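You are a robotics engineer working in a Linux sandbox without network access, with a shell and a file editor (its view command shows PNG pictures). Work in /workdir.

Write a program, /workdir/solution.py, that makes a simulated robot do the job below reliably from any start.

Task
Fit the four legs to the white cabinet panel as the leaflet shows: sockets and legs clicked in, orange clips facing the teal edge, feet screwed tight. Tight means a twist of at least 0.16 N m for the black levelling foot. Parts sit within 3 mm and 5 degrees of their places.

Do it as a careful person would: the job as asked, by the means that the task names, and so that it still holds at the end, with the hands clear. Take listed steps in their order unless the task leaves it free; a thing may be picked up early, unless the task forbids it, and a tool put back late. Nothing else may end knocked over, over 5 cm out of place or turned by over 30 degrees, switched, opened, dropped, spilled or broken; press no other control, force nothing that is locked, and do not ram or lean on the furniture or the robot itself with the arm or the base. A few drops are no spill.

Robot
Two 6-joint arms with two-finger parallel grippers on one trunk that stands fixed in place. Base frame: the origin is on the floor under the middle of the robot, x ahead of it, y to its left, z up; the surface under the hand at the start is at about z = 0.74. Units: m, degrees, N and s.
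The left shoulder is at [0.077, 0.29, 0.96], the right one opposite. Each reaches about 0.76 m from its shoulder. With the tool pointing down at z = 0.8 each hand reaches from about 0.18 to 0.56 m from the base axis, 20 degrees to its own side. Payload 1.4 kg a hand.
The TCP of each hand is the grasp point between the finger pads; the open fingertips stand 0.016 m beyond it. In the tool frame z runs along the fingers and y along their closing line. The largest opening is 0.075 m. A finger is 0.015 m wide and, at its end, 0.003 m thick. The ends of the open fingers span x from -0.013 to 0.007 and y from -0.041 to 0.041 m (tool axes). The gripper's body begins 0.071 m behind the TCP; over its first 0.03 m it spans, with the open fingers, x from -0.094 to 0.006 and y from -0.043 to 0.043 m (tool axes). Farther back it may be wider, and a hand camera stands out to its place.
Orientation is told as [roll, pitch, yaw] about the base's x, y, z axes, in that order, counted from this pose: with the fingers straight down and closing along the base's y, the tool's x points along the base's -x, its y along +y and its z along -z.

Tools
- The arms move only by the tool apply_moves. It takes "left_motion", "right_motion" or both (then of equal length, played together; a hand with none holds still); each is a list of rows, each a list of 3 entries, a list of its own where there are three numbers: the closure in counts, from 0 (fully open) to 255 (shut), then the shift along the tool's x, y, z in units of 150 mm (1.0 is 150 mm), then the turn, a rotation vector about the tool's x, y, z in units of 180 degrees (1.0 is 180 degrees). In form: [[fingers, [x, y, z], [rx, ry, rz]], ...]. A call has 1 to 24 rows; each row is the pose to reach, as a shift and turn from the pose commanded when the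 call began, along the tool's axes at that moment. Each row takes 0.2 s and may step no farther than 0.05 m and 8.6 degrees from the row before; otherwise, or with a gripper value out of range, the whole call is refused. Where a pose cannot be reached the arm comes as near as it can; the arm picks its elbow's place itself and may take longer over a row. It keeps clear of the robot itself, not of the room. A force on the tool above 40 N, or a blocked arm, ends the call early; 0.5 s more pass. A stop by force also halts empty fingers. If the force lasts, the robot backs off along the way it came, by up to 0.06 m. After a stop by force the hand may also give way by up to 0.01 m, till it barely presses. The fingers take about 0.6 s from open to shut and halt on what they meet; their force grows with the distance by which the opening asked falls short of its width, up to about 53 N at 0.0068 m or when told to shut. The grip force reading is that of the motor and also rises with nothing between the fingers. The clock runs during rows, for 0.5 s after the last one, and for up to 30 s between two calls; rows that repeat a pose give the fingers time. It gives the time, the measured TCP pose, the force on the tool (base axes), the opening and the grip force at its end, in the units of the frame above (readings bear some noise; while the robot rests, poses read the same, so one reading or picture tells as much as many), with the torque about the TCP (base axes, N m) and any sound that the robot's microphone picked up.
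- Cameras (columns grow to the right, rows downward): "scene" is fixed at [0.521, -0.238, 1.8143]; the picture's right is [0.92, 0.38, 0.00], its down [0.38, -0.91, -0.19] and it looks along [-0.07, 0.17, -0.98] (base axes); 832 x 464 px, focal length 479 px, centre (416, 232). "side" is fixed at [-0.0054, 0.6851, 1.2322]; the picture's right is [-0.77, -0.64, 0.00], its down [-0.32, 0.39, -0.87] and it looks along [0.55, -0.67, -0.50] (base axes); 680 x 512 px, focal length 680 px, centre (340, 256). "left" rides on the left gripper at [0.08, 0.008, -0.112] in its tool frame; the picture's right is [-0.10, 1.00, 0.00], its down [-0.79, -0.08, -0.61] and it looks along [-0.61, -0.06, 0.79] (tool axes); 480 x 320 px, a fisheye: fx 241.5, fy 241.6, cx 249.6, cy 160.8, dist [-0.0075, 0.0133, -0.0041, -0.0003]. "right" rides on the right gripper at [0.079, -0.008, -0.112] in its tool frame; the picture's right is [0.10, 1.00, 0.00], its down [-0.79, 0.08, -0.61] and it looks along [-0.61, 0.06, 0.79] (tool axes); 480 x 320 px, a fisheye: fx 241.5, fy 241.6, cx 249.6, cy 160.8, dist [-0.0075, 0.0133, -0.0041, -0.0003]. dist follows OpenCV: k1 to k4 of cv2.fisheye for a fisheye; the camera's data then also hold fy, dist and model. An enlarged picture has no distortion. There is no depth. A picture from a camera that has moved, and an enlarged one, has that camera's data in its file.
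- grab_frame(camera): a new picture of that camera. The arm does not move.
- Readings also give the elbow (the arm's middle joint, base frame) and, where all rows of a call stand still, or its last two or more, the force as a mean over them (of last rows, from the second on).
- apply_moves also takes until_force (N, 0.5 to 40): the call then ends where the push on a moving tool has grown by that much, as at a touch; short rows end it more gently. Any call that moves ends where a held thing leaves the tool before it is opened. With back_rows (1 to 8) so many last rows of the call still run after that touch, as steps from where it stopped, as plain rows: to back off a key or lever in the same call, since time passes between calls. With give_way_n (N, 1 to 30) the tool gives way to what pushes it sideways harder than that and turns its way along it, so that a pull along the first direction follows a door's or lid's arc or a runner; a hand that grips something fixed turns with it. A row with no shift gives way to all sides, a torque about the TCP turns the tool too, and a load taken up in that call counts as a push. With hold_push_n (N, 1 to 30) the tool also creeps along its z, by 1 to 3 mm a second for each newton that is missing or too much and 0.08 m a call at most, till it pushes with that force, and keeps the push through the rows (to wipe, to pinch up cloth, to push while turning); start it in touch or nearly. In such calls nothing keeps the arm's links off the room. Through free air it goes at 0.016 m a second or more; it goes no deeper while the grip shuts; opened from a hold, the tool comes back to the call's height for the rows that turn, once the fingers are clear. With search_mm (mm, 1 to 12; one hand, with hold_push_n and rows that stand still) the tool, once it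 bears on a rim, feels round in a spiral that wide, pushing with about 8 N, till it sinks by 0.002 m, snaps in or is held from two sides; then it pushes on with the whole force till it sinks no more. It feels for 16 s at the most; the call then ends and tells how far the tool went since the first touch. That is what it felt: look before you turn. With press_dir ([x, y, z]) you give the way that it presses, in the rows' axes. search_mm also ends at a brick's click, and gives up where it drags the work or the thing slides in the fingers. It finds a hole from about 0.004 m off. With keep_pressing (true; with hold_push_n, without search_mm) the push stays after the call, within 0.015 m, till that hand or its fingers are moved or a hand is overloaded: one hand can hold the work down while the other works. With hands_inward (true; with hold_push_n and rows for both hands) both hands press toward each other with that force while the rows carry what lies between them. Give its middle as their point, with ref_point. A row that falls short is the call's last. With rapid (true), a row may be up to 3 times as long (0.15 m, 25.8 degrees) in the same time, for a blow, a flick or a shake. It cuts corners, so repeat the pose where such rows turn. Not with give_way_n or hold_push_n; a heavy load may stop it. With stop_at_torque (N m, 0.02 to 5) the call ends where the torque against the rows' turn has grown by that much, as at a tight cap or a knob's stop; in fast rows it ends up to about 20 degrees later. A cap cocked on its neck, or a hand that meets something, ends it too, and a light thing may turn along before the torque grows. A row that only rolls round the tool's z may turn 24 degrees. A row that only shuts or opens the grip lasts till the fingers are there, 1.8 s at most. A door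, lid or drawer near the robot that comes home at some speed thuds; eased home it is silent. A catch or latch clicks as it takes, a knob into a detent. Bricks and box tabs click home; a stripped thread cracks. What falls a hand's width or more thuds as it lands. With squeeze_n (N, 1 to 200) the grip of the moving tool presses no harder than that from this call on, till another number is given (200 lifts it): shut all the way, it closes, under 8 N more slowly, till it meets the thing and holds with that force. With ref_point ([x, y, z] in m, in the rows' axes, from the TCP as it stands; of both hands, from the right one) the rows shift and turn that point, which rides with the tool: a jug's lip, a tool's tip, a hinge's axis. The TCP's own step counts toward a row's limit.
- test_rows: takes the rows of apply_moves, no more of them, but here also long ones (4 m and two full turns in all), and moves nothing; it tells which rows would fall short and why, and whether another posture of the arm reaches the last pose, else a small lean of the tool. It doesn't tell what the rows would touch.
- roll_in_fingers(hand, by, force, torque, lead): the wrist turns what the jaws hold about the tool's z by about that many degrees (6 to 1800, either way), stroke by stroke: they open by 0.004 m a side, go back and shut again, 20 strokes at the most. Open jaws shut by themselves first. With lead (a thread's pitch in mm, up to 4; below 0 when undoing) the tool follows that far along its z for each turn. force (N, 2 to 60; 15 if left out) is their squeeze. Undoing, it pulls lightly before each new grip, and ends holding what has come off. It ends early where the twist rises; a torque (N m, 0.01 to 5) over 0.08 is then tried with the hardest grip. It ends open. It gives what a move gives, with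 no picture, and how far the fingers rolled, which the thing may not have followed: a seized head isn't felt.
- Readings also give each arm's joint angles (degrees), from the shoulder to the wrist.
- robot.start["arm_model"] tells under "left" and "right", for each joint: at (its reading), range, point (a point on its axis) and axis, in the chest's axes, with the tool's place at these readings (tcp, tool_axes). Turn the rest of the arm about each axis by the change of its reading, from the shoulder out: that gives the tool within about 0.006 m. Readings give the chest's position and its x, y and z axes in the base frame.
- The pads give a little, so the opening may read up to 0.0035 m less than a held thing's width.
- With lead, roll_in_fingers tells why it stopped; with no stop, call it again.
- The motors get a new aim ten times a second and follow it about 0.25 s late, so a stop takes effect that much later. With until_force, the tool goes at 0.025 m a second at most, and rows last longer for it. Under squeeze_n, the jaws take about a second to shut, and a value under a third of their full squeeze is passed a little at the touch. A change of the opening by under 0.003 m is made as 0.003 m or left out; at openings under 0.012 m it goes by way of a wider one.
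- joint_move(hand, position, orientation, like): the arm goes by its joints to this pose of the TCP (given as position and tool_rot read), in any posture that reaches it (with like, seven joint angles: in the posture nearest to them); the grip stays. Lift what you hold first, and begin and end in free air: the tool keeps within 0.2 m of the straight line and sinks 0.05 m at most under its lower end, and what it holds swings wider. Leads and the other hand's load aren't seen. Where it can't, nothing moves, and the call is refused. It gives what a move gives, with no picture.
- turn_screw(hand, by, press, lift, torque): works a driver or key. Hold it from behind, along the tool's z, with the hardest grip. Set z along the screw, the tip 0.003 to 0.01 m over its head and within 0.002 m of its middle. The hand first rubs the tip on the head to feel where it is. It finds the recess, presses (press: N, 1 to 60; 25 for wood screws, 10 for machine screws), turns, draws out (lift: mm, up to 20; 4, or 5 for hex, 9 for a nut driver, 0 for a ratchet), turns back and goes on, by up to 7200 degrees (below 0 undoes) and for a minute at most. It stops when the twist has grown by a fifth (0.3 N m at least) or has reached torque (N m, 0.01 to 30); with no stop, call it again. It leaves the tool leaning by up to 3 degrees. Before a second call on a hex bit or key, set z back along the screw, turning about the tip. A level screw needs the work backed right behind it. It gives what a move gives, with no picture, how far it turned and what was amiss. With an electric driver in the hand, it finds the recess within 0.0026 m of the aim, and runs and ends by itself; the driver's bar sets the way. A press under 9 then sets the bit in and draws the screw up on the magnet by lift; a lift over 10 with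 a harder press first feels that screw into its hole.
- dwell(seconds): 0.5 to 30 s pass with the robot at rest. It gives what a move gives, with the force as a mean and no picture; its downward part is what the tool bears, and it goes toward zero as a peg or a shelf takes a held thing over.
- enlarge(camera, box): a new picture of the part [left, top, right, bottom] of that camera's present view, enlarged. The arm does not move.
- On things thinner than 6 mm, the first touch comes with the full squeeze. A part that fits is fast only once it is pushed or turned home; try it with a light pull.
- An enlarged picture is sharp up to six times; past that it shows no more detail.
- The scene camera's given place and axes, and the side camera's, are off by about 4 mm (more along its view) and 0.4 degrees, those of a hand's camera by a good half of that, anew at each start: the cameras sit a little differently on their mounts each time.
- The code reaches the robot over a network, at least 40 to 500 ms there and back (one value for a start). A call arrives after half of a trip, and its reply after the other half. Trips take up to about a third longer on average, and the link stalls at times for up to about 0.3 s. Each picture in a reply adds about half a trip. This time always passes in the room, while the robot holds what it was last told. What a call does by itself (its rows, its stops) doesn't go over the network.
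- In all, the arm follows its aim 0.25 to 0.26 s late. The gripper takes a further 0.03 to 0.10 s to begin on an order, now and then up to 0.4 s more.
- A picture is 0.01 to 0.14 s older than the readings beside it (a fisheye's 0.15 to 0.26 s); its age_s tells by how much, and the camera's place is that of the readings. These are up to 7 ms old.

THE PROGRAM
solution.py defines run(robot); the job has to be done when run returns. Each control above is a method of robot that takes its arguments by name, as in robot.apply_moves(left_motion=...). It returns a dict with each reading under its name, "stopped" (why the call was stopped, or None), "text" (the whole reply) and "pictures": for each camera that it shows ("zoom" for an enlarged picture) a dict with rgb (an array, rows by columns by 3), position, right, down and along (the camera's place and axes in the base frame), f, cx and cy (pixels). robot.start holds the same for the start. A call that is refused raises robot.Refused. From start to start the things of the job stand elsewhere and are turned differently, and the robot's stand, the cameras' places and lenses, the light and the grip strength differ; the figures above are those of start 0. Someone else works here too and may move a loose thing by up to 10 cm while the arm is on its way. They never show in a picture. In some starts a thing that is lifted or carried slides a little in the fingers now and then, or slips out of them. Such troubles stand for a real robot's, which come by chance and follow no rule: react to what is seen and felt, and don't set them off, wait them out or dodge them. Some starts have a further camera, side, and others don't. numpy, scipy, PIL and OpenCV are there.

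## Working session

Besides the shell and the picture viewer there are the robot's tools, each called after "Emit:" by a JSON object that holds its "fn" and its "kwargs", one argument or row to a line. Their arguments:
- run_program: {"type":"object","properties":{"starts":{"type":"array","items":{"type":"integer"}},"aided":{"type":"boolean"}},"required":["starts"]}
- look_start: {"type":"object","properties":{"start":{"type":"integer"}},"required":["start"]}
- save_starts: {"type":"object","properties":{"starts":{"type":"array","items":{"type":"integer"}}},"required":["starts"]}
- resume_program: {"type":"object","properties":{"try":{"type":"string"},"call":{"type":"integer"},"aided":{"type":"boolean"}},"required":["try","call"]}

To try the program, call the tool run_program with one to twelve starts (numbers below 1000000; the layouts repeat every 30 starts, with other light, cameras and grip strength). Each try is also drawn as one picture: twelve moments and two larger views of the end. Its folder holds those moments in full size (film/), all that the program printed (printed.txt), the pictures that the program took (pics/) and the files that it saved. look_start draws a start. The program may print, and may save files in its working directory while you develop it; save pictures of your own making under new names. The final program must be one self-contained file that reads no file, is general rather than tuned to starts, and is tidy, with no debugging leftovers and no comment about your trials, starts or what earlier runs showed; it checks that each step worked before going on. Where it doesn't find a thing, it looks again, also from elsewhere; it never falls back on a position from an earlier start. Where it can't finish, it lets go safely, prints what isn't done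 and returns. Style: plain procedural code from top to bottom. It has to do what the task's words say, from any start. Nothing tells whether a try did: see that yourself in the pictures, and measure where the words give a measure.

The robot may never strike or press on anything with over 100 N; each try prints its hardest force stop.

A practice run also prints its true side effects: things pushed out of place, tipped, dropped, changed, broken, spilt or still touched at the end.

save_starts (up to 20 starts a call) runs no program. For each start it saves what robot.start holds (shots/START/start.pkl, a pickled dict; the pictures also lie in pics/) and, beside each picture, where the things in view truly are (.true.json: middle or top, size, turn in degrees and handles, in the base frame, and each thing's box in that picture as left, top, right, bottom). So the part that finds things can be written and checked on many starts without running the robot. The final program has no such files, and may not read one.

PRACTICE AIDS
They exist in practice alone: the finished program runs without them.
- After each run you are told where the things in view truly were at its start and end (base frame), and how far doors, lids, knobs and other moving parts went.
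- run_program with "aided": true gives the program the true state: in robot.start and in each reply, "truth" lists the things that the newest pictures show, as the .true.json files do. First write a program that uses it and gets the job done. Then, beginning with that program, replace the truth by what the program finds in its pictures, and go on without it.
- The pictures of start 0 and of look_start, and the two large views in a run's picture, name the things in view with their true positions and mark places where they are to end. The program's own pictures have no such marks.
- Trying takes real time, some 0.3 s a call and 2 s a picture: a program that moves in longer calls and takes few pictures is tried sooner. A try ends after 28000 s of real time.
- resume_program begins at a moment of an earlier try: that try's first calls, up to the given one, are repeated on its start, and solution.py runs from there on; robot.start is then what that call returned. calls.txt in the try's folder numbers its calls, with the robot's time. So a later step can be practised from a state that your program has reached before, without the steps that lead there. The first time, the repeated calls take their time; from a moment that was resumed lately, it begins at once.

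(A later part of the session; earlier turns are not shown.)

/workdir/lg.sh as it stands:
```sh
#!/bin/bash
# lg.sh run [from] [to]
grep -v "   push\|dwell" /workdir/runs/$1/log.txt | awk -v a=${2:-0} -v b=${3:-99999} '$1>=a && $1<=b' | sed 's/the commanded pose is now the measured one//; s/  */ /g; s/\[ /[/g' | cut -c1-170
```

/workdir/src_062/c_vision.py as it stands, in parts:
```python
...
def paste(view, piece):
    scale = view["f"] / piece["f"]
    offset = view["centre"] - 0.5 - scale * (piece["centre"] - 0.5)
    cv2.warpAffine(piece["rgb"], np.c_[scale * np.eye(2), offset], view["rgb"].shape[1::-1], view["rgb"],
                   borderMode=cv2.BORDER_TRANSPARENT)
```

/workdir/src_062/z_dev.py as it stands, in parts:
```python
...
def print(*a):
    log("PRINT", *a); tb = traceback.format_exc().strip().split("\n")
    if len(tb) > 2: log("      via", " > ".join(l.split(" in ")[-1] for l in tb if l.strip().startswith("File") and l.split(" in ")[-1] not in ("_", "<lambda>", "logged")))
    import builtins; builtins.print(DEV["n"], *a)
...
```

Emit:
{"fn": "run_program", "kwargs": {
  "starts": [277,222,223,224,225,226,227,228,229,230,231,232],
  "aided": true
}}

```text
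start 277: the program ran to its end; ended at 2872 s after 1288 calls; force stops 0; side effects: none; picture: runs/063_start277/film.png
truly, at the start (base frame, m): white cabinet panel middle [0.352, -0.03, 0.749], turned -90.0 degrees; orange plinth clip middle [0.453, 0.297, 0.748], turned 124.0 degrees; orange plinth clip middle [0.511, -0.32, 0.748], turned 141.0 degrees; black leg socket middle [0.431, 0.185, 0.764], turned -88.0 degrees; grey cabinet leg middle [0.178, 0.095, 0.756], turned -166.0 degrees; black levelling foot middle [0.258, 0.184, 0.757], turned -73.0 degrees; black leg socket middle [0.611, -0.301, 0.76], turned -156.0 degrees; grey cabinet leg middle [0.512, -0.211, 0.756], turned 4.0 degrees; black levelling foot middle [0.309, -0.365, 0.757], turned -91.0 degrees; black leg socket middle [0.581, 0.3, 0.76], turned 131.0 degrees; grey cabinet leg middle [0.268, 0.363, 0.756], turned -155.0 degrees; black levelling foot middle [0.228, 0.272, 0.757], turned -94.0 degrees; black leg socket middle [0.276, -0.285, 0.76], turned -34.0 degrees; grey cabinet leg middle [0.195, -0.357, 0.756], turned 166.0 degrees; black levelling foot middle [0.185, -0.25, 0.757], turned -132.0 degrees; socket rack middle [0.375, -0.238, 0.748], turned -93.0 degrees
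truly, at the end (base frame, m): white cabinet panel middle [0.351, -0.028, 0.749], turned -93.0 degrees; orange plinth clip middle [0.264, -0.128, 0.794], turned -94.0 degrees; orange plinth clip middle [0.276, 0.08, 0.794], turned -92.0 degrees; black leg socket middle [0.433, 0.073, 0.766], turned -95.0 degrees; grey cabinet leg middle [0.274, -0.129, 0.813], turned 74.0 degrees; black levelling foot middle [0.433, 0.073, 0.859], turned -67.0 degrees; black leg socket middle [0.273, -0.129, 0.766], turned -73.0 degrees; grey cabinet leg middle [0.284, 0.08, 0.813], turned -71.0 degrees; black levelling foot middle [0.423, -0.137, 0.859], turned 27.0 degrees; black leg socket middle [0.284, 0.08, 0.766], turned 24.0 degrees; grey cabinet leg middle [0.433, 0.073, 0.813], turned 122.0 degrees; black levelling foot middle [0.284, 0.08, 0.859], turned 108.0 degrees; black leg socket middle [0.423, -0.137, 0.766], turned 18.0 degrees; grey cabinet leg middle [0.423, -0.137, 0.813], turned -96.0 degrees; black levelling foot middle [0.274, -0.129, 0.859], turned 27.0 degrees; shelf pin box middle [0.224, -0.668, 0.903], turned -86.0 degrees
469 Setback: the leg does not stand in its place.
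479 Setback: the leg does not stand in its place.
555 Setback: the leg is not where it was.
1288 All done.

start 222: the program ran to its end; ended at 1963 s after 1102 calls; force stops 0; side effects: none; picture: runs/063_start222/film.png
truly, at the start (base frame, m): white cabinet panel middle [0.418, -0.039, 0.749], turned -92.0 degrees; orange plinth clip middle [0.598, 0.305, 0.748], turned -138.0 degrees; orange plinth clip middle [0.486, -0.326, 0.748], turned -111.0 degrees; black leg socket middle [0.469, 0.2, 0.764], turned -85.0 degrees; grey cabinet leg middle [0.422, 0.325, 0.756], turned 55.0 degrees; black levelling foot middle [0.314, 0.177, 0.757], turned 168.0 degrees; black leg socket middle [0.659, -0.261, 0.76], turned -93.0 degrees; grey cabinet leg middle [0.516, -0.398, 0.756], turned 75.0 degrees; black levelling foot middle [0.35, -0.286, 0.757], turned -171.0 degrees; black leg socket middle [0.616, 0.209, 0.76], turned 85.0 degrees; grey cabinet leg middle [0.389, 0.196, 0.756], turned -154.0 degrees; black levelling foot middle [0.318, 0.306, 0.757], turned 4.0 degrees; black leg socket middle [0.53, -0.247, 0.764], turned -90.0 degrees; grey cabinet leg middle [0.283, -0.4, 0.756], turned 112.0 degrees; black levelling foot middle [0.377, -0.381, 0.757], turned 177.0 degrees; bar handle middle [0.401, -0.517, 0.894], turned -91.0 degrees
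truly, at the end (base frame, m): white cabinet panel middle [0.413, -0.038, 0.749], turned -95.0 degrees; orange plinth clip middle [0.342, 0.073, 0.794], turned -94.0 degrees; orange plinth clip middle [0.323, -0.135, 0.794], turned -97.0 degrees; black leg socket middle [0.5, 0.059, 0.766], turned -45.0 degrees; grey cabinet leg middle [0.481, -0.15, 0.813], turned 151.0 degrees; black levelling foot middle [0.5, 0.059, 0.859], turned -2.0 degrees; black leg socket middle [0.351, 0.073, 0.766], turned 22.0 degrees; grey cabinet leg middle [0.351, 0.073, 0.813], turned 46.0 degrees; black levelling foot middle [0.481, -0.15, 0.859], turned -176.0 degrees; black leg socket middle [0.332, -0.136, 0.766], turned -32.0 degrees; grey cabinet leg middle [0.5, 0.059, 0.813], turned 74.0 degrees; black levelling foot middle [0.351, 0.073, 0.859], turned -151.0 degrees; black leg socket middle [0.481, -0.15, 0.766], turned 31.0 degrees; grey cabinet leg middle [0.332, -0.136, 0.813], turned -96.0 degrees; black levelling foot middle [0.332, -0.136, 0.859], turned -97.0 degrees; shelf pin box middle [0.324, -0.668, 0.903], turned -86.0 degrees
1102 All done.

start 223: the program ran to its end; ended at 2681 s after 1296 calls; force stops 0; side effects: none; picture: runs/063_start223/film.png
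truly, at the start (base frame, m): white cabinet panel middle [0.535, -0.139, 0.749], turned -95.0 degrees; orange plinth clip middle [0.709, 0.235, 0.748], turned 122.0 degrees; orange plinth clip middle [0.361, -0.449, 0.748], turned -60.0 degrees; black leg socket middle [0.561, 0.208, 0.76], turned 56.0 degrees; grey cabinet leg middle [0.313, 0.137, 0.756], turned -112.0 degrees; black levelling foot middle [0.295, 0.011, 0.757], turned -55.0 degrees; black leg socket middle [0.332, -0.199, 0.76], turned 51.0 degrees; grey cabinet leg middle [0.496, -0.446, 0.756], turned -21.0 degrees; black levelling foot middle [0.401, -0.348, 0.757], turned -102.0 degrees; black leg socket middle [0.668, 0.142, 0.76], turned 66.0 degrees; grey cabinet leg middle [0.408, 0.109, 0.756], turned 145.0 degrees; black levelling foot middle [0.372, 0.228, 0.757], turned 14.0 degrees; black leg socket middle [0.58, -0.347, 0.764], turned -90.0 degrees; grey cabinet leg middle [0.712, -0.46, 0.756], turned -133.0 degrees; black levelling foot middle [0.319, -0.31, 0.757], turned -80.0 degrees; socket rack middle [0.535, 0.087, 0.748], turned -90.0 degrees
truly, at the end (base frame, m): white cabinet panel middle [0.531, -0.14, 0.749], turned -97.0 degrees; orange plinth clip middle [0.438, -0.235, 0.794], turned -99.0 degrees; orange plinth clip middle [0.463, -0.026, 0.794], turned -96.0 degrees; black leg socket middle [0.472, -0.027, 0.766], turned 29.0 degrees; grey cabinet leg middle [0.472, -0.027, 0.813], turned 148.0 degrees; black levelling foot middle [0.621, -0.045, 0.859], turned -172.0 degrees; black leg socket middle [0.597, -0.253, 0.766], turned -46.0 degrees; grey cabinet leg middle [0.597, -0.253, 0.813], turned 119.0 degrees; black levelling foot middle [0.597, -0.253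, 0.859], turned -98.0 degrees; black leg socket middle [0.448, -0.236, 0.766], turned 25.0 degrees; grey cabinet leg middle [0.621, -0.045, 0.813], turned 147.0 degrees; black levelling foot middle [0.448, -0.236, 0.859], turned -23.0 degrees; black leg socket middle [0.621, -0.045, 0.766], turned -31.0 degrees; grey cabinet leg middle [0.448, -0.236, 0.813], turned -80.0 degrees; black levelling foot middle [0.472, -0.027, 0.859], turned 164.0 degrees; bar handle middle [0.451, -0.617, 0.894], turned -91.0 degrees
1156 Setback: the clip cannot be reached.
1173 Setback: the clip cannot be reached.
1188 Setback: the clip cannot be reached.
1202 Setback: the clip cannot be reached.
1219 Setback: the clip cannot be reached.
1234 Setback: the clip cannot be reached.
1296 All done.

start 224: the program ran to its end; ended at 2420 s after 1323 calls; force stops 0; side effects: none; picture: runs/063_start224/film.png
truly, at the start (base frame, m): white cabinet panel middle [0.474, 0.056, 0.749], turned 1.0 degrees; orange plinth clip middle [0.759, 0.355, 0.748], turned -58.0 degrees; orange plinth clip middle [0.687, -0.269, 0.748], turned 11.0 degrees; black leg socket middle [0.577, 0.316, 0.76], turned -75.0 degrees; grey cabinet leg middle [0.46, 0.4, 0.756], turned -79.0 degrees; black levelling foot middle [0.386, 0.251, 0.757], turned 93.0 degrees; black leg socket middle [0.314, -0.218, 0.76], turned 110.0 degrees; grey cabinet leg middle [0.334, -0.116, 0.756], turned -58.0 degrees; black levelling foot middle [0.396, -0.226, 0.757], turned 90.0 degrees; black leg socket middle [0.487, 0.315, 0.76], turned -90.0 degrees; grey cabinet leg middle [0.304, 0.344, 0.756], turned 47.0 degrees; black levelling foot middle [0.373, 0.338, 0.757], turned -82.0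 degrees; black leg socket middle [0.477, -0.118, 0.76], turned 72.0 degrees; grey cabinet leg middle [0.591, -0.298, 0.756], turned -126.0 degrees; black levelling foot middle [0.324, -0.317, 0.757], turned -168.0 degrees; socket rack middle [0.535, -0.197, 0.748], turned -90.0 degrees
truly, at the end (base frame, m): white cabinet panel middle [0.472, 0.061, 0.749], turned 0.0 degrees; orange plinth clip middle [0.367, -0.02, 0.794], turned -1.0 degrees; orange plinth clip middle [0.577, -0.02, 0.794], turned -1.0 degrees; black leg socket middle [0.368, 0.14, 0.766], turned -81.0 degrees; grey cabinet leg middle [0.367, -0.01, 0.813], turned -152.0 degrees; black levelling foot middle [0.578, 0.138, 0.859], turned 62.0 degrees; black leg socket middle [0.367, -0.01, 0.766], turned 61.0 degrees; grey cabinet leg middle [0.577, -0.012, 0.813], turned -161.0 degrees; black levelling foot middle [0.577, -0.012, 0.859], turned 177.0 degrees; black leg socket middle [0.578, 0.138, 0.766], turned -112.0 degrees; grey cabinet leg middle [0.578, 0.138, 0.813], turned 105.0 degrees; black levelling foot middle [0.368, 0.14, 0.859], turned 71.0 degrees; black leg socket middle [0.577, -0.012, 0.766], turned 126.0 degrees; grey cabinet leg middle [0.368, 0.14, 0.813], turned -145.0 degrees; black levelling foot middle [0.367, -0.01, 0.859], turned 163.0 degrees; shelf pin box middle [0.374, -0.618, 0.903], turned -86.0 degrees
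139 Setback: the left arm stopped: stopped in row 5 (left hand): the held thing left the tool; the commanded pose is now the measured one.
440 Setback: the left arm does not reach there.
1323 All done.

start 225: the program ran to its end; ended at 553 s after 312 calls; force stops 0; side effects: leg tube is still touched; picture: runs/063_start225/film.png
truly, at the start (base frame, m): white cabinet panel middle [0.452, -0.03, 0.749], turned -90.0 degrees; orange plinth clip middle [0.467, 0.332, 0.748], turned 79.0 degrees; orange plinth clip middle [0.587, -0.327, 0.748], turned -135.0 degrees; black leg socket middle [0.464, 0.249, 0.76], turned 75.0 degrees; grey cabinet leg middle [0.262, 0.089, 0.756], turned -60.0 degrees; black levelling foot middle [0.283, 0.192, 0.757], turned 143.0 degrees; black leg socket middle [0.438, -0.228, 0.764], turned -91.0 degrees; grey cabinet leg middle [0.503, -0.328, 0.756], turned -177.0 degrees; black levelling foot middle [0.273, -0.082, 0.757], turned -96.0 degrees; black leg socket middle [0.681, 0.278, 0.76], turned 27.0 degrees; grey cabinet leg middle [0.577, 0.217, 0.756], turned -8.0 degrees; black levelling foot middle [0.326, 0.286, 0.757], turned -3.0 degrees; black leg socket middle [0.396, -0.365, 0.76], turned -57.0 degrees; grey cabinet leg middle [0.364, -0.255, 0.756], turned 1.0 degrees; black levelling foot middle [0.293, -0.24, 0.757], turned -115.0 degrees; socket rack middle [0.425, 0.181, 0.748], turned -85.0 degrees
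truly, at the end (base frame, m): white cabinet panel middle [0.452, -0.029, 0.749], turned -90.0 degrees; orange plinth clip middle [0.467, 0.332, 0.748], turned 79.0 degrees; orange plinth clip middle [0.587, -0.327, 0.748], turned -135.0 degrees; black leg socket middle [0.529, 0.076, 0.766], turned 127.0 degrees; grey cabinet leg middle [0.262, 0.089, 0.756], turned -60.0 degrees; black levelling foot middle [0.283, 0.192, 0.757], turned 143.0 degrees; black leg socket middle [0.531, -0.134, 0.766], turned 23.0 degrees; grey cabinet leg middle [0.411, -0.008, 0.802], turned 34.0 degrees; black levelling foot middle [0.273, -0.082, 0.757], turned -96.0 degrees; black leg socket middle [0.381, -0.135, 0.766], turned 17.0 degrees; grey cabinet leg middle [0.577, 0.217, 0.756], turned -8.0 degrees; black levelling foot middle [0.326, 0.286, 0.757], turned -3.0 degrees; black leg socket middle [0.379, 0.075, 0.766], turned 103.0 degrees; grey cabinet leg middle [0.529, 0.076, 0.813], turned 155.0 degrees; black levelling foot middle [0.293, -0.24, 0.757], turned -115.0 degrees; socket rack middle [0.425, 0.181, 0.748], turned -85.0 degrees
278 Setback: the leg sits badly in the fingers.
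280 Setback: the leg sits badly in the fingers.
282 Setback: the leg sits badly in the fingers.
284 Setback: the leg sits badly in the fingers.
286 Setback: the leg sits badly in the fingers.
288 Setback: the leg sits badly in the fingers.
290 Setback: the leg sits badly in the fingers.
292 Setback: the leg sits badly in the fingers.
294 Setback: the leg sits badly in the fingers.
296 Setback: the leg sits badly in the fingers.
298 Setback: the leg sits badly in the fingers.
300 Setback: the leg sits badly in the fingers.
302 Setback: the leg sits badly in the fingers.
304 Setback: the leg sits badly in the fingers.
306 Setback: the leg sits badly in the fingers.
308 Setback: the leg sits badly in the fingers.
310 Setback: the leg sits badly in the fingers.
312 Setback: the leg sits badly in the fingers.
312 Not done: the leg at hole 1, the leg at hole 2, the leg at hole 3, the clip at hole 2, the clip at hole 3, the foot at hole 0, the foot at hole 1, the foot at hole 2, the foot at hole 3

start 226: the program ran to its end; ended at 2518 s after 1148 calls; force stops 0; side effects: none; picture: runs/063_start226/film.png
truly, at the start (base frame, m): white cabinet panel middle [0.517, 0.071, 0.749], turned -93.0 degrees; orange plinth clip middle [0.728, 0.347, 0.748], turned 55.0 degrees; orange plinth clip middle [0.7, -0.195, 0.748], turned -103.0 degrees; black leg socket middle [0.425, 0.291, 0.76], turned -99.0 degrees; grey cabinet leg middle [0.338, 0.227, 0.756], turned -168.0 degrees; black levelling foot middle [0.322, 0.342, 0.757], turned -127.0 degrees; black leg socket middle [0.49, -0.147, 0.764], turned -90.0 degrees; grey cabinet leg middle [0.488, -0.3, 0.756], turned -90.0 degrees; black levelling foot middle [0.337, -0.143, 0.757],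 turned 120.0 degrees; black leg socket middle [0.559, 0.401, 0.76], turned -11.0 degrees; grey cabinet leg middle [0.458, 0.465, 0.756], turned 107.0 degrees; black levelling foot middle [0.424, 0.373, 0.757], turned -15.0 degrees; black leg socket middle [0.658, -0.275, 0.76], turned 3.0 degrees; grey cabinet leg middle [0.469, -0.24, 0.756], turned -92.0 degrees; black levelling foot middle [0.359, -0.237, 0.757], turned -133.0 degrees; shelf pin box middle [0.374, -0.568, 0.903], turned -86.0 degrees
truly, at the end (base frame, m): white cabinet panel middle [0.516, 0.07, 0.749], turned -92.0 degrees; orange plinth clip middle [0.438, 0.177, 0.794], turned -92.0 degrees; orange plinth clip middle [0.431, -0.032, 0.794], turned -92.0 degrees; black leg socket middle [0.596, 0.173, 0.766], turned -160.0 degrees; grey cabinet leg middle [0.591, -0.037, 0.813], turned -152.0 degrees; black levelling foot middle [0.446, 0.177, 0.859], turned -168.0 degrees; black leg socket middle [0.591, -0.037, 0.766], turned -72.0 degrees; grey cabinet leg middle [0.441, -0.033, 0.813], turned -97.0 degrees; black levelling foot middle [0.591, -0.037, 0.859], turned 63.0 degrees; black leg socket middle [0.441, -0.033, 0.766], turned -68.0 degrees; grey cabinet leg middle [0.596, 0.173, 0.813], turned 110.0 degrees; black levelling foot middle [0.596, 0.173, 0.859], turned 11.0 degrees; black leg socket middle [0.446, 0.177, 0.766], turned 138.0 degrees; grey cabinet leg middle [0.446, 0.177, 0.813], turned -146.0 degrees; black levelling foot middle [0.441, -0.033, 0.859], turned -115.0 degrees; shelf pin box middle [0.374, -0.568, 0.903], turned -86.0 degrees
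1148 All done.

start 227: the program ran to its end; ended at 2263 s after 1168 calls; force stops 0; side effects: none; picture: runs/063_start227/film.png
truly, at the start (base frame, m): white cabinet panel middle [0.459, 0.054, 0.749], turned -180.0 degrees; orange plinth clip middle [0.552, 0.267, 0.748], turned -66.0 degrees; orange plinth clip middle [0.625, -0.355, 0.748], turned -90.0 degrees; black leg socket middle [0.372, 0.231, 0.764], turned -87.0 degrees; grey cabinet leg middle [0.259, 0.342, 0.756], turned -84.0 degrees; black levelling foot middle [0.285, 0.251, 0.757], turned 90.0 degrees; black leg socket middle [0.406, -0.23, 0.764], turned -78.0 degrees; grey cabinet leg middle [0.614, -0.282, 0.756], turned -119.0 degrees; black levelling foot middle [0.28, -0.141, 0.757], turned 5.0 degrees; black leg socket middle [0.649, 0.277, 0.76], turned -162.0 degrees; grey cabinet leg middle [0.332, 0.397, 0.756], turned -114.0 degrees; black levelling foot middle [0.342, 0.325, 0.757], turned -90.0 degrees; black leg socket middle [0.487, -0.12, 0.76], turned -13.0 degrees; grey cabinet leg middle [0.456, -0.35, 0.756], turned -130.0 degrees; black levelling foot middle [0.312, -0.247, 0.757], turned 150.0 degrees; socket rack middle [0.417, 0.233, 0.748], turned -87.0 degrees
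truly, at the end (base frame, m): white cabinet panel middle [0.455, 0.055, 0.749], turned 178.0 degrees; orange plinth clip middle [0.563, 0.134, 0.794], turned -180.0 degrees; orange plinth clip middle [0.353, 0.139, 0.794], turned 178.0 degrees; black leg socket middle [0.562, 0.125, 0.766], turned 178.0 degrees; grey cabinet leg middle [0.352, 0.13, 0.813], turned 23.0 degrees; black levelling foot middle [0.352, 0.13, 0.859], turned 98.0 degrees; black leg socket middle [0.348, -0.02, 0.766], turned 131.0 degrees; grey cabinet leg middle [0.348, -0.02, 0.813], turned -66.0 degrees; black levelling foot middle [0.558, -0.025, 0.859], turned -14.0 degrees; black leg socket middle [0.352, 0.13, 0.766], turned -116.0 degrees; grey cabinet leg middle [0.562, 0.125, 0.813], turned 139.0 degrees; black levelling foot middle [0.562, 0.125, 0.859], turned -36.0 degrees; black leg socket middle [0.558, -0.025, 0.766], turned -71.0 degrees; grey cabinet leg middle [0.558, -0.025, 0.813], turned -116.0 degrees; black levelling foot middle [0.348, -0.02, 0.859], turned -66.0 degrees; shelf pin box middle [0.324, -0.618, 0.903], turned -86.0 degrees
194 Setback: the socket is not where it was.
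243 Setback: the leg is not where it was.
1168 All done.

start 228: the program ran to its end; ended at 2384 s after 1205 calls; force stops 1, the hardest at 40 N; side effects: none; picture: runs/063_start228/film.png
truly, at the start (base frame, m): white cabinet panel middle [0.502, 0.07, 0.749], turned -90.0 degrees; orange plinth clip middle [0.736, 0.304, 0.748], turned -101.0 degrees; orange plinth clip middle [0.567, -0.26, 0.748], turned -160.0 degrees; black leg socket middle [0.327, 0.121, 0.76], turned -68.0 degrees; grey cabinet leg middle [0.537, 0.377, 0.756], turned 25.0 degrees; black levelling foot middle [0.404, 0.29, 0.757], turned -105.0 degrees; black leg socket middle [0.488, -0.242, 0.76], turned -5.0 degrees; grey cabinet leg middle [0.34, -0.021, 0.756], turned 149.0 degrees; black levelling foot middle [0.373, -0.138, 0.757], turned -69.0 degrees; black leg socket middle [0.58, 0.287, 0.764], turned -90.0 degrees; grey cabinet leg middle [0.655, 0.287, 0.756], turned -33.0 degrees; black levelling foot middle [0.336, 0.395, 0.757], turned 152.0 degrees; black leg socket middle [0.672, -0.246, 0.76], turned 54.0 degrees; grey cabinet leg middle [0.309, -0.265, 0.756], turned -46.0 degrees; black levelling foot middle [0.398, -0.23, 0.757], turned -88.0 degrees; shelf pin box middle [0.374, -0.568, 0.903], turned -86.0 degrees
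truly, at the end (base frame, m): white cabinet panel middle [0.496, 0.07, 0.749], turned -92.0 degrees; orange plinth clip middle [0.418, 0.176, 0.794], turned -92.0 degrees; orange plinth clip middle [0.412, -0.033, 0.794], turned -92.0 degrees; black leg socket middle [0.421, -0.033, 0.766], turned -85.0 degrees; grey cabinet leg middle [0.571, -0.038, 0.813], turned -126.0 degrees; black levelling foot middle [0.577, 0.172, 0.859], turned -36.0 degrees; black leg socket middle [0.571, -0.038, 0.766], turned 89.0 degrees; grey cabinet leg middle [0.577, 0.172, 0.813], turned 114.0 degrees; black levelling foot middle [0.571, -0.038, 0.859], turned -21.0 degrees; black leg socket middle [0.577, 0.172, 0.766], turned 104.0 degrees; grey cabinet leg middle [0.427, 0.177, 0.813], turned -7.0 degrees; black levelling foot middle [0.427, 0.177, 0.859], turned -155.0 degrees; black leg socket middle [0.427, 0.177, 0.766], turned 172.0 degrees; grey cabinet leg middle [0.421, -0.033, 0.813], turned -167.0 degrees; black levelling foot middle [0.421, -0.033, 0.859], turned 83.0 degrees; shelf pin box middle [0.374, -0.568, 0.903], turned -86.0 degrees
283 Setback: the left arm stopped: stopped in row 3 (left hand): the force on the tool passed its limit at 40 N (the readings are from after the stop); the commanded pose is now the measured one.
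1205 All done.

start 229: the program ran to its end; ended at 2105 s after 1013 calls; force stops 0; side effects: none; picture: runs/063_start229/film.png
truly, at the start (base frame, m): white cabinet panel middle [0.392, -0.043, 0.749], turned -93.0 degrees; orange plinth clip middle [0.388, 0.301, 0.748], turned 1.0 degrees; orange plinth clip middle [0.488, -0.38, 0.748], turned -110.0 degrees; black leg socket middle [0.278, 0.317, 0.76], turned -91.0 degrees; grey cabinet leg middle [0.184, 0.263, 0.756], turned 143.0 degrees; black levelling foot middle [0.274, 0.195, 0.757], turned -35.0 degrees; black leg socket middle [0.66, -0.267, 0.76], turned 157.0 degrees; grey cabinet leg middle [0.565, -0.116, 0.756], turned 180.0 degrees; black levelling foot middle [0.241, -0.307, 0.757], turned -87.0 degrees; black leg socket middle [0.468, 0.173, 0.764], turned -87.0 degrees; grey cabinet leg middle [0.559, 0.215, 0.756], turned 76.0 degrees; black levelling foot middle [0.525, 0.331, 0.757], turned 130.0 degrees; black leg socket middle [0.448, -0.26, 0.764], turned -87.0 degrees; grey cabinet leg middle [0.21, -0.132, 0.756], turned 174.0 degrees; black levelling foot middle [0.36, -0.364, 0.757], turned -172.0 degrees; socket rack middle [0.423, 0.171, 0.748], turned -87.0 degrees
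truly, at the end (base frame, m): white cabinet panel middle [0.386, -0.037, 0.749], turned -96.0 degrees; orange plinth clip middle [0.317, 0.076, 0.794], turned -97.0 degrees; orange plinth clip middle [0.294, -0.132, 0.794], turned -97.0 degrees; black leg socket middle [0.326, 0.075, 0.766], turned -132.0 degrees; grey cabinet leg middle [0.304, -0.134, 0.813], turned 83.0 degrees; black levelling foot middle [0.475, 0.059, 0.859], turned -36.0 degrees; black leg socket middle [0.304, -0.134, 0.766], turned -122.0 degrees; grey cabinet leg middle [0.453, -0.15, 0.813], turned 135.0 degrees; black levelling foot middle [0.304, -0.134, 0.859], turned 22.0 degrees; black leg socket middle [0.475, 0.059, 0.766], turned -88.0 degrees; grey cabinet leg middle [0.326, 0.075, 0.813], turned 74.0 degrees; black levelling foot middle [0.326, 0.075, 0.859], turned -92.0 degrees; black leg socket middle [0.453, -0.15, 0.766], turned -132.0 degrees; grey cabinet leg middle [0.475, 0.059, 0.813], turned 69.0 degrees; black levelling foot middle [0.453, -0.15, 0.859], turned 102.0 degrees; shelf pin box middle [0.274, -0.668, 0.903], turned -86.0 degrees
1013 All done.

start 230: the program ran to its end; ended at 2384 s after 1096 calls; force stops 0; side effects: none; picture: runs/063_start230/film.png
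truly, at the start (base frame, m): white cabinet panel middle [0.462, 0.03, 0.749], turned -91.0 degrees; orange plinth clip middle [0.67, 0.338, 0.748], turned -129.0 degrees; orange plinth clip middle [0.575, -0.326, 0.748], turned 45.0 degrees; black leg socket middle [0.274, 0.253, 0.76], turned 154.0 degrees; grey cabinet leg middle [0.481, 0.382, 0.756], turned -170.0 degrees; black levelling foot middle [0.282, -0.085, 0.757], turned 56.0 degrees; black leg socket middle [0.689, -0.245, 0.76], turned 6.0 degrees; grey cabinet leg middle [0.295, -0.206, 0.756], turned -69.0 degrees; black levelling foot middle [0.417, -0.316, 0.757], turned 6.0 degrees; black leg socket middle [0.575, 0.351, 0.76], turned 85.0 degrees; grey cabinet leg middle [0.407, 0.344, 0.756], turned -168.0 degrees; black levelling foot middle [0.29, 0.356, 0.757], turned 69.0 degrees; black leg socket middle [0.602, -0.197, 0.76], turned -176.0 degrees; grey cabinet leg middle [0.491, -0.289, 0.79], turned -85.0 degrees; black levelling foot middle [0.316, -0.309, 0.757], turned -133.0 degrees; socket rack middle [0.485, 0.237, 0.748], turned -90.0 degrees
truly, at the end (base frame, m): white cabinet panel middle [0.457, 0.032, 0.749], turned -95.0 degrees; orange plinth clip middle [0.367, -0.065, 0.794], turned -94.0 degrees; orange plinth clip middle [0.386, 0.144, 0.794], turned -94.0 degrees; black leg socket middle [0.525, -0.08, 0.766], turned 169.0 degrees; grey cabinet leg middle [0.544, 0.129, 0.813], turned -147.0 degrees; black levelling foot middle [0.525, -0.08, 0.859], turned -19.0 degrees; black leg socket middle [0.395, 0.143, 0.766], turned 15.0 degrees; grey cabinet leg middle [0.395, 0.143, 0.813], turned 177.0 degrees; black levelling foot middle [0.395, 0.143, 0.859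], turned 45.0 degrees; black leg socket middle [0.544, 0.129, 0.766], turned 55.0 degrees; grey cabinet leg middle [0.376, -0.066, 0.813], turned 54.0 degrees; black levelling foot middle [0.544, 0.129, 0.859], turned -131.0 degrees; black leg socket middle [0.376, -0.066, 0.766], turned -105.0 degrees; grey cabinet leg middle [0.525, -0.08, 0.813], turned 25.0 degrees; black levelling foot middle [0.376, -0.066, 0.859], turned -6.0 degrees; shelf pin box middle [0.324, -0.618, 0.903], turned -86.0 degrees
164 Setback: the socket is not where it was.
1096 All done.

start 231: the program ran to its end; ended at 2039 s after 1011 calls; force stops 0; side effects: none; picture: runs/063_start231/film.png
truly, at the start (base frame, m): white cabinet panel middle [0.422, -0.025, 0.749], turned 0.0 degrees; orange plinth clip middle [0.57, 0.284, 0.748], turned 109.0 degrees; orange plinth clip middle [0.585, -0.209, 0.748], turned -178.0 degrees; black leg socket middle [0.387, 0.25, 0.76], turned -49.0 degrees; grey cabinet leg middle [0.407, 0.326, 0.756], turned -86.0 degrees; black levelling foot middle [0.276, 0.165, 0.757], turned 87.0 degrees; black leg socket middle [0.393, -0.239, 0.764], turned -83.0 degrees; grey cabinet leg middle [0.203, -0.38, 0.756], turned -137.0 degrees; black levelling foot middle [0.252, -0.202, 0.757], turned -161.0 degrees; black leg socket middle [0.467, 0.172, 0.764], turned -103.0 degrees; grey cabinet leg middle [0.257, 0.347, 0.756], turned -60.0 degrees; black levelling foot middle [0.279, 0.263, 0.757], turned -61.0 degrees; black leg socket middle [0.732, -0.301, 0.76], turned -20.0 degrees; grey cabinet leg middle [0.442, -0.362, 0.756], turned 59.0 degrees; black levelling foot middle [0.247, -0.293, 0.757], turned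 -122.0 degrees; socket rack middle [0.438, -0.233, 0.748], turned -83.0 degrees
truly, at the end (base frame, m): white cabinet panel middle [0.422, -0.021, 0.749], turned -4.0 degrees; orange plinth clip middle [0.522, -0.109, 0.794], turned -5.0 degrees; orange plinth clip middle [0.312, -0.096, 0.794], turned -3.0 degrees; black leg socket middle [0.322, 0.064, 0.766], turned -127.0 degrees; grey cabinet leg middle [0.312, -0.086, 0.813], turned 57.0 degrees; black levelling foot middle [0.532, 0.05, 0.859], turned 160.0 degrees; black leg socket middle [0.522, -0.1, 0.766], turned -136.0 degrees; grey cabinet leg middle [0.532, 0.05, 0.813], turned 165.0 degrees; black levelling foot middle [0.522, -0.1, 0.859], turned 105.0 degrees; black leg socket middle [0.532, 0.05, 0.766], turned -102.0 degrees; grey cabinet leg middle [0.322, 0.064, 0.813], turned 70.0 degrees; black levelling foot middle [0.322, 0.064, 0.859], turned 110.0 degrees; black leg socket middle [0.312, -0.086, 0.766], turned 62.0 degrees; grey cabinet leg middle [0.522, -0.1, 0.813], turned 131.0 degrees; black levelling foot middle [0.312, -0.086, 0.859], turned 52.0 degrees; shelf pin box middle [0.274, -0.668, 0.903], turned -86.0 degrees
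1011 All done.

start 232: the program ran to its end; ended at 2174 s after 1189 calls; force stops 0; side effects: none; picture: runs/063_start232/film.png
truly, at the start (base frame, m): white cabinet panel middle [0.545, -0.039, 0.749], turned -87.0 degrees; orange plinth clip middle [0.679, 0.292, 0.748], turned 91.0 degrees; orange plinth clip middle [0.63, -0.356, 0.748], turned -23.0 degrees; black leg socket middle [0.517, 0.275, 0.76], turned -89.0 degrees; grey cabinet leg middle [0.3, 0.225, 0.756], turned -1.0 degrees; black levelling foot middle [0.408, 0.184, 0.757], turned -102.0 degrees; black leg socket middle [0.355, -0.207, 0.76], turned -30.0 degrees; grey cabinet leg middle [0.347, -0.114, 0.756], turned 96.0 degrees; black levelling foot middle [0.722, -0.311, 0.757], turned 171.0 degrees; black leg socket middle [0.329, 0.118, 0.76], turned -93.0 degrees; grey cabinet leg middle [0.339, 0.004, 0.756], turned -123.0 degrees; black levelling foot middle [0.379, 0.347, 0.757], turned 55.0 degrees; black leg socket middle [0.6, -0.267, 0.764], turned -88.0 degrees; grey cabinet leg middle [0.528, -0.371, 0.756], turned -120.0 degrees; black levelling foot middle [0.343, -0.372, 0.757], turned 47.0 degrees; socket rack middle [0.535, 0.187, 0.748], turned -90.0 degrees
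truly, at the end (base frame, m): white cabinet panel middle [0.537, -0.041, 0.749], turned -90.0 degrees; orange plinth clip middle [0.455, 0.063, 0.794], turned -89.0 degrees; orange plinth clip middle [0.457, -0.146, 0.794], turned -90.0 degrees; black leg socket middle [0.614, 0.065, 0.766], turned -79.0 degrees; grey cabinet leg middle [0.464, 0.064, 0.813], turned 110.0 degrees; black levelling foot middle [0.614, 0.065, 0.859], turned -148.0 degrees; black leg socket middle [0.466, -0.146, 0.766], turned -141.0 degrees; grey cabinet leg middle [0.614, 0.065, 0.813], turned -154.0 degrees; black levelling foot middle [0.466, -0.146, 0.859], turned -173.0 degrees; black leg socket middle [0.464, 0.064, 0.766], turned -78.0 degrees; grey cabinet leg middle [0.616, -0.145, 0.813], turned -111.0 degrees; black levelling foot middle [0.464, 0.064, 0.859], turned -50.0 degrees; black leg socket middle [0.616, -0.145, 0.766], turned -168.0 degrees; grey cabinet leg middle [0.466, -0.146, 0.813], turned -78.0 degrees; black levelling foot middle [0.616, -0.145, 0.859], turned 128.0 degrees; shelf pin box middle [0.374, -0.668, 0.903], turned -86.0 degrees
418 Setback: the socket does not stand in its place.
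1189 All done.
```

```bash
cd /workdir; ./lg.sh 063_start225 255 284; ls runs/063_start225 | grep -E "_02[5-9]"; sed -n 262,282p runs/063_start225/calls.txt
```

```text
257 shut 0.031 tilt 30
264 in_hand share 0.94 found 95 moved [-1.7 -0.1 -0.2] [-0.1 0.2 -0.1] err[-1.8 1. -0.8] tilt 90/90
264 wide 0.90 93 m37 swing 0 near m41 m37
268 plan right 1.0 [400. -40. 774.] tilt 90 
272 look_at share 0.68 found 155 moved [2.9 -0.8 -0.7] 1deg err[-0.9 0.4 -0.7] tilt 89/90
276 shut 0.0304 tilt 21
278 PRINT Setback: the leg sits badly in the fingers.
278 via persist > fit_part > pick > check_grip
280 PRINT Setback: the leg sits badly in the fingers.
280 via persist > start_afresh > put_down > travel > check_grip
282 PRINT Setback: the leg sits badly in the fingers.
282 via persist > start_afresh > put_down > travel > check_grip
284 PRINT Setback: the leg sits badly in the fingers.
284 via persist > start_afresh > put_down > travel > check_grip
s_0250.pkl
state_0250.pkl
z_0250_survey.jpg
z_0253_at.jpg
z_0253_at.pkl
z_0264_hand.jpg
z_0264_hand.pkl
z_0272_at.jpg
z_0272_at.pkl
262 476.5 s dwell
263 476.6 s enlarge
264 477.4 s enlarge
265 483.8 s apply_moves
266 485.4 s apply_moves
267 487.0 s apply_moves
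268 489.0 s apply_moves
269 495.7 s apply_moves
270 497.1 s apply_moves
271 498.2 s dwell
272 498.3 s enlarge
273 501.0 s apply_moves
274 502.6 s apply_moves
275 504.2 s apply_moves
276 505.8 s apply_moves
277 507.4 s apply_moves
278 509.0 s apply_moves
279 510.3 s apply_moves
280 511.4 s dwell
281 512.6 s apply_moves
282 513.7 s dwell
```

```bash
cd /workdir; ./lg.sh 063_start228 255 330; echo; ./lg.sh 063_start223 1135 1296 | grep -v stroke
```

```text
257 enters True [0.2 0.2 -8.8] tilt 75
260 sinks False [-0.7 4.4 16. ]
269 enters True [0.7 -1. -9.1] tilt 75
272 sinks False [0.7 2.2 18.5]
277 enters True [-2. -0.3 -9.6] tilt 75
280 sinks False [0.6 -0.9 27.5]
282 ! stopped in row 3 (left hand): the force on the tool passed its limit at 40 N (the readings are from after the stop); 
283 PRINT Setback: the left arm stopped: stopped in row 3 (left hand): the force on the tool passed its limit at 40 N (the readings are from after the stop); .
283 via persist > fit_part > insert > enters > nudge > move
291 in_hand share 0.82 found 61 moved [-0.1 0.6 0.8] [-0.1 -0.2 -0.4] err[-2.3 -2.6 -3.3] tilt 91/90
291 wide 0.85 51 m18 swing 1 near m20 m18
303 survey ccffffllll panel [488.9 72.9] 179.9 off [-15.1 1.9 0. ]
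303 STEP ('leg', 1) t 575
303 plan left 3.0 [462. 62.1 773.4] tilt 91 
307 look_at share 0.95 found 118 moved [8.8 -2.5 0.7] 1deg err[8.9 -2.3 0.2] tilt 90/90
315 shut 0.031 tilt 18
319 in_hand share 0.93 found 111 moved [3.3 -0. 4.1] [-0.3 0.1 0.9] err[2.1 1. -1.4] tilt 90/90
319 wide 0.98 108 m53 swing 2 near m52 m52
323 in_hand share 0.93 found 112 moved [0. -0.2 -0.2] [0.2 0.6 -0.7] err[-2.2 -1.7 -2.4] tilt 1/1
323 wide 0.92 110 m50 swing 1 near m52 m46
324 at_hole share 0.99 found 55 moved [-3.4 -2.2 -1.4] [0. 0.4 -0.1] | socket 0.92 74 top [1. -0. 0.5] tilt 1.7
329 enters True [-0.9 -1. -6.2] tilt 76
330 sinks True [-0.3 0.8 -0.9]

1140 at_clip panel 1.00 141 clip 0.91 75 askew 76.6 [0.1 -0.9 27.3] err[0.2 1.6 -1.2] tilt 1/0 head -0.8
1149 shut 0.0418 tilt 34
1156 at_clip panel 0.99 140 clip 0.95 73 askew 42.0 [-0.4 -1.4 27.6] err[-0.1 0.8 -2. ] tilt 0/0 head 0.6
1156 PRINT Setback: the clip cannot be reached.
1156 via persist > check_clips > face_edge > turn_clip > reach_for
1163 survey panel [537.4 -141.8] 173.4 off [3.4 -1.4 0. ]
1163 STEP () t 3004
1167 at_clip panel 1.00 82 clip 0.97 77 askew 1.1 [0.4 0.1 28.7] err[2. -2.1 0.8] tilt 1/0 head 0.4
1173 at_clip panel 1.00 147 clip 0.96 83 askew 42.1 [-0.1 -1.1 27.9] err[0.2 2.6 -1.7] tilt 0/0 head 0.9
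1173 PRINT Setback: the clip cannot be reached.
1173 via persist > check_clips > face_edge > turn_clip > reach_for
1180 survey panel [537.4 -141.8] 173.4 off [3.4 -1.4 0. ]
1180 STEP () t 3027
1183 at_clip panel 1.00 85 clip 0.96 104 askew 0.2 [-1.4 0.8 25.1] err[1.5 -1. -2.4] tilt 1/0 head -0.4
1188 at_clip panel 1.00 145 clip 1.00 64 askew 41.9 [-0.3 -1.1 27.9] err[-0.4 2.2 -1.9] tilt 0/0 head 0.7
1188 PRINT Setback: the clip cannot be reached.
1188 via persist > check_clips > face_edge > turn_clip > reach_for
1195 survey panel [537.4 -141.8] 173.4 off [3.4 -1.4 0. ]
1195 STEP () t 3048
1199 at_clip panel 1.00 47 clip 0.94 132 askew 0.3 [0.2 -0.6 26.5] err[-0.9 1.3 -1. ] tilt 0/0 head -0.1
1202 at_clip panel 1.00 156 clip 0.92 61 askew 42.5 [0.2 -0.8 28. ] err[1.1 0.1 -0.2] tilt 0/0 head 0.9
1202 PRINT Setback: the clip cannot be reached.
1202 via persist > check_clips > face_edge > turn_clip > reach_for
1209 survey panel [537.4 -141.8] 173.4 off [3.4 -1.4 0. ]
1209 STEP () t 3067
1213 at_clip panel 0.97 75 clip 0.96 93 askew 0.8 [-0.8 -0.5 27.3] err[0.5 0.9 -0.4] tilt 0/0 head 0.4
1219 at_clip panel 1.00 129 clip 0.85 84 askew 41.3 [-0.6 -1.1 27.5] err[0.3 1.3 -2.2] tilt 0/0 head -0.1
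1219 PRINT Setback: the clip cannot be reached.
1219 via persist > check_clips > face_edge > turn_clip > reach_for
1226 survey panel [537.4 -141.8] 173.4 off [3.4 -1.4 0. ]
1226 STEP () t 3091
1229 at_clip panel 0.95 136 clip 0.95 66 askew -0.2 [-0.5 -0.1 27.8] err[1.5 -0.2 0.2] tilt 0/0 head -0.6
1234 at_clip panel 1.00 82 clip 0.85 113 askew 42.1 [-0.9 -1.4 26.2] err[-0.7 2.1 -2.2] tilt 1/0 head 0.6
1234 PRINT Setback: the clip cannot be reached.
1234 via persist > check_clips > face_edge > turn_clip > reach_for
1241 survey panel [537.4 -141.8] 173.4 off [3.4 -1.4 0. ]
1241 STEP () t 3111
1244 at_clip panel 0.99 126 clip 0.99 75 askew 0.3 [-0.2 0. 28.3] err[2.5 -1.6 0.7] tilt 1/0 head -0.4
1249 at_clip panel 0.99 146 clip 0.95 60 askew 42.5 [0.1 -0.9 28.1] err[0.3 2.1 -0.4] tilt 1/0 head 1.2
1257 shut 0.0427 tilt 68
1265 at_clip panel 0.93 73 clip 0.98 90 askew 14.1 [-0.7 0.3 26.8] err[1.5 -1.3 -1. ] tilt 0/0 head -0.4
1280 shut 0.0413 tilt 68
1289 at_clip panel 1.00 82 clip 0.97 122 askew -1.7 [0.6 -0.2 26.5] err[0.2 1.3 -1.2] tilt 1/0 head 0.9
1296 survey panel [537.4 -141.9] 173.4 off [3.4 -1.5 0. ]
1296 STEP () t 3226
1296 PRINT All done.
1296 END t 3226
```

```bash
cd /workdir; ./lg.sh 063_start228 215 256; echo; ./lg.sh 063_start223 | grep -n "STEP\|at_clip\|foot\|turned\|at_hole" | awk -F: '{print $2":"$3}' | awk '$1>480' | cut -c1-150 | head -60; ./lg.sh 063_start225 250 258
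```

```text
221 enters True [0.8 -2.9 -8.4] tilt 45
223 ! ['heard: snap']
223 pressed [-1.3 -0.9 -1.7] tilt 45
223 sinks True [-1.3 -0.9 -1.7]
234 survey ccffffllll panel [488.9 72.9] 179.9 off [-15.1 1.9 0. ]
234 STEP ('leg', 1) t 428
234 plan left 3.5 [522.8 380.2 755.4] tilt 91 
239 look_at share 0.86 found 156 moved [0.9 2.5 -1.9] 1deg err[1.8 3.7 -2.5] tilt 91/90
245 shut 0.031 tilt 17
249 in_hand share 0.76 found 55 moved [-1.2 -0.7 -1.9] [0.1 1.4 0.4] err[2.5 0.8 0.9] tilt 90/90
249 wide 0.85 54 m21 swing 14 near m25 m18
252 in_hand share 0.98 found 58 moved [-1.2 -0.4 1.6] [0. -1.3 0. ] err[7.4 -3.7 -5.7] tilt 2/1
254 narrow 14
254 at_hole share 1.00 found 54 moved [8. 0.3 -0.3] [-0.2 -0.2 0.1] | socket 0.58 12 top [0.6 1.3 0.3] tilt 0.1

483 at_clip panel 1.00 44 clip 0.81 101 askew 0.6 [1.2 -0.3 27.7] err[0.8 -0.2 0.2] tilt 1/0 head 0.3:
490 STEP ('clip', 3) t 972:
529 at_hole share 1.00 found 56 moved [0. -2.1 0.3] [-0.2 -0. -0.2] | leg 0.73 138 top [0.6 0. 0.2] tilt 0.3:
546 at_clip panel 1.00 59 clip 0.98 88 askew -1.6 [-0.2 0.4 27.8] err[0.9 1.4 -0.9] tilt 1/0 head 0.3:
554 STEP ('foot', 0) t 1080:
572 at_hole share 1.00 found 41 moved [1.3 -1.8 0.1] [-0. -0. -0.2] | leg 0.72 158 top [1.2 0.5 0.6] tilt 1.2:
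584 at_hole share 1.00 found 40 moved [1.5 1.1 0.2] [0. 0.1 0.1] | foot 0.87 129 top [0.1 1.9 0.6] tilt 1.0:
723 turned 1075:
731 STEP ('foot', 1) t 1663:
744 at_hole share 1.00 found 49 moved [0.4 0.6 0.2] [-0.1 -0. 0.1] | leg 0.73 145 top [0.9 -0.2 0.5] tilt 0.3:
757 at_hole share 1.00 found 49 moved [0.9 0.8 -0.1] [0.2 0.1 -0.2] | foot 0.75 101 top [0.7 2.2 0.4] tilt 0.1:
862 turned 1081:
869 STEP ('foot', 2) t 2141:
885 at_hole share 1.00 found 71 moved [-0.6 2.3 -0.2] [-0.1 0.1 0.1] | leg 0.79 104 top [0.8 -1.3 -0.3] tilt 1.0:
897 at_hole share 1.00 found 34 moved [-1.1 1.7 1. ] [0.3 0.2 0.3] | foot 0.93 111 top [-0.2 0.4 -0.2] tilt 1.6:
988 turned 1078:
996 STEP ('foot', 3) t 2543:
1010 at_hole share 0.93 found 88 moved [0. -1.3 -0.1] [-0. 0. -0.1] | leg 0.64 138 top [1.5 0.3 0.4] tilt 1.2:
1020 at_hole share 1.00 found 47 moved [-0.6 0.4 0.1] [-0. 0. 0.1] | foot 0.97 92 top [-0.1 -0.1 -0.9] tilt 1.9:
1105 turned 1083:
1113 STEP () t 2923:
1116 at_clip panel 0.97 138 clip 0.97 75 askew -0.2 [-0. 0.3 28.2] err[2. 0.1 0.6] tilt 0/0 head -0.6:
1119 at_clip panel 1.00 55 clip 1.00 71 askew 112.8 [-0.3 0.4 27.1] err[-1.1 -1.6 -1.1] tilt 0/0 head 0.3:
1140 at_clip panel 1.00 141 clip 0.91 75 askew 76.6 [0.1 -0.9 27.3] err[0.2 1.6 -1.2] tilt 1/0 head -0.8:
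1156 at_clip panel 0.99 140 clip 0.95 73 askew 42.0 [-0.4 -1.4 27.6] err[-0.1 0.8 -2. ] tilt 0/0 head 0.6:
1163 STEP () t 3004:
1167 at_clip panel 1.00 82 clip 0.97 77 askew 1.1 [0.4 0.1 28.7] err[2. -2.1 0.8] tilt 1/0 head 0.4:
1173 at_clip panel 1.00 147 clip 0.96 83 askew 42.1 [-0.1 -1.1 27.9] err[0.2 2.6 -1.7] tilt 0/0 head 0.9:
1180 STEP () t 3027:
1183 at_clip panel 1.00 85 clip 0.96 104 askew 0.2 [-1.4 0.8 25.1] err[1.5 -1. -2.4] tilt 1/0 head -0.4:
1188 at_clip panel 1.00 145 clip 1.00 64 askew 41.9 [-0.3 -1.1 27.9] err[-0.4 2.2 -1.9] tilt 0/0 head 0.7:
1195 STEP () t 3048:
1199 at_clip panel 1.00 47 clip 0.94 132 askew 0.3 [0.2 -0.6 26.5] err[-0.9 1.3 -1. ] tilt 0/0 head -0.1:
1202 at_clip panel 1.00 156 clip 0.92 61 askew 42.5 [0.2 -0.8 28. ] err[1.1 0.1 -0.2] tilt 0/0 head 0.9:
1209 STEP () t 3067:
1213 at_clip panel 0.97 75 clip 0.96 93 askew 0.8 [-0.8 -0.5 27.3] err[0.5 0.9 -0.4] tilt 0/0 head 0.4:
1219 at_clip panel 1.00 129 clip 0.85 84 askew 41.3 [-0.6 -1.1 27.5] err[0.3 1.3 -2.2] tilt 0/0 head -0.1:
1226 STEP () t 3091:
1229 at_clip panel 0.95 136 clip 0.95 66 askew -0.2 [-0.5 -0.1 27.8] err[1.5 -0.2 0.2] tilt 0/0 head -0.6:
1234 at_clip panel 1.00 82 clip 0.85 113 askew 42.1 [-0.9 -1.4 26.2] err[-0.7 2.1 -2.2] tilt 1/0 head 0.6:
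1241 STEP () t 3111:
1244 at_clip panel 0.99 126 clip 0.99 75 askew 0.3 [-0.2 0. 28.3] err[2.5 -1.6 0.7] tilt 1/0 head -0.4:
1249 at_clip panel 0.99 146 clip 0.95 60 askew 42.5 [0.1 -0.9 28.1] err[0.3 2.1 -0.4] tilt 1/0 head 1.2:
1265 at_clip panel 0.93 73 clip 0.98 90 askew 14.1 [-0.7 0.3 26.8] err[1.5 -1.3 -1. ] tilt 0/0 head -0.4:
1289 at_clip panel 1.00 82 clip 0.97 122 askew -1.7 [0.6 -0.2 26.5] err[0.2 1.3 -1.2] tilt 1/0 head 0.9:
1296 STEP () t 3226:
250 survey ccfffflll panel [454.8 -34.3] -179.7 off [-0.2 -5.3 0. ]
250 STEP ('leg', 1) t 499
250 plan right 5.9 [503. -332.5 756.3] tilt 92 stage [435.4 -75.4]
253 look_at share 0.92 found 155 moved [-1.7 0.7 -1.7] 2deg err[-1.4 1.4 -1.3] tilt 90/90
257 shut 0.031 tilt 30
```

```bash
cd /workdir; cat sheet.py | head -20; ls runs/063_start225/film | head -20; ls runs/063_start225/pics | tail -5; python - <<'EOF'
from PIL import Image
import glob
ims=[Image.open(f).convert('RGB') for f in ['runs/063_start225/z_0272_at.jpg']+sorted(glob.glob('runs/063_start225/film/*'))[-2:]]
print([i.size for i in ims])
H=480; ims=[i.resize((int(i.width*H/i.height),H)) for i in ims]
S=Image.new('RGB',(sum(i.width for i in ims),H)); x=0
for i in ims: S.paste(i,(x,0)); x+=i.width
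S.save('v/a.png')
EOF
```

```text
import sys
from PIL import Image, ImageDraw
def sheet(files, out, cols, scale=1.0, labels=None):
    ims=[Image.open(f).convert('RGB') if isinstance(f,str) else Image.fromarray(f) for f in files]
    w=int(max(i.width for i in ims)*scale); h=int(max(i.height for i in ims)*scale)
    rows=(len(ims)+cols-1)//cols
    S=Image.new('RGB',(w*cols,h*rows))
    for k,i in enumerate(ims):
        i=i.resize((int(i.width*scale),int(i.height*scale)),Image.LANCZOS)
        d=ImageDraw.Draw(i); t=labels[k] if labels else (files[k][-40:] if isinstance(files[k],str) else str(k))
        d.rectangle((0,0,6*len(t)+4,12),fill=(0,0,0)); d.text((2,0),t,fill=(255,255,0))
        S.paste(i,((k%cols)*w,(k//cols)*h))
    S.save(out)
if __name__=='__main__':
    sheet(sys.argv[4:],sys.argv[1],int(sys.argv[2]),float(sys.argv[3]))
00_0s.png
01_28s.png
02_52s.png
03_90s.png
04_118s.png
05_152s.png
06_190s.png
07_238s.png
08_284s.png
09_370s.png
10_463s.png
11_553s.png
300_zoom.png
301_zoom.json
301_zoom.png
310_zoom.json
310_zoom.png
[(480, 480), (640, 400), (640, 400)]
```

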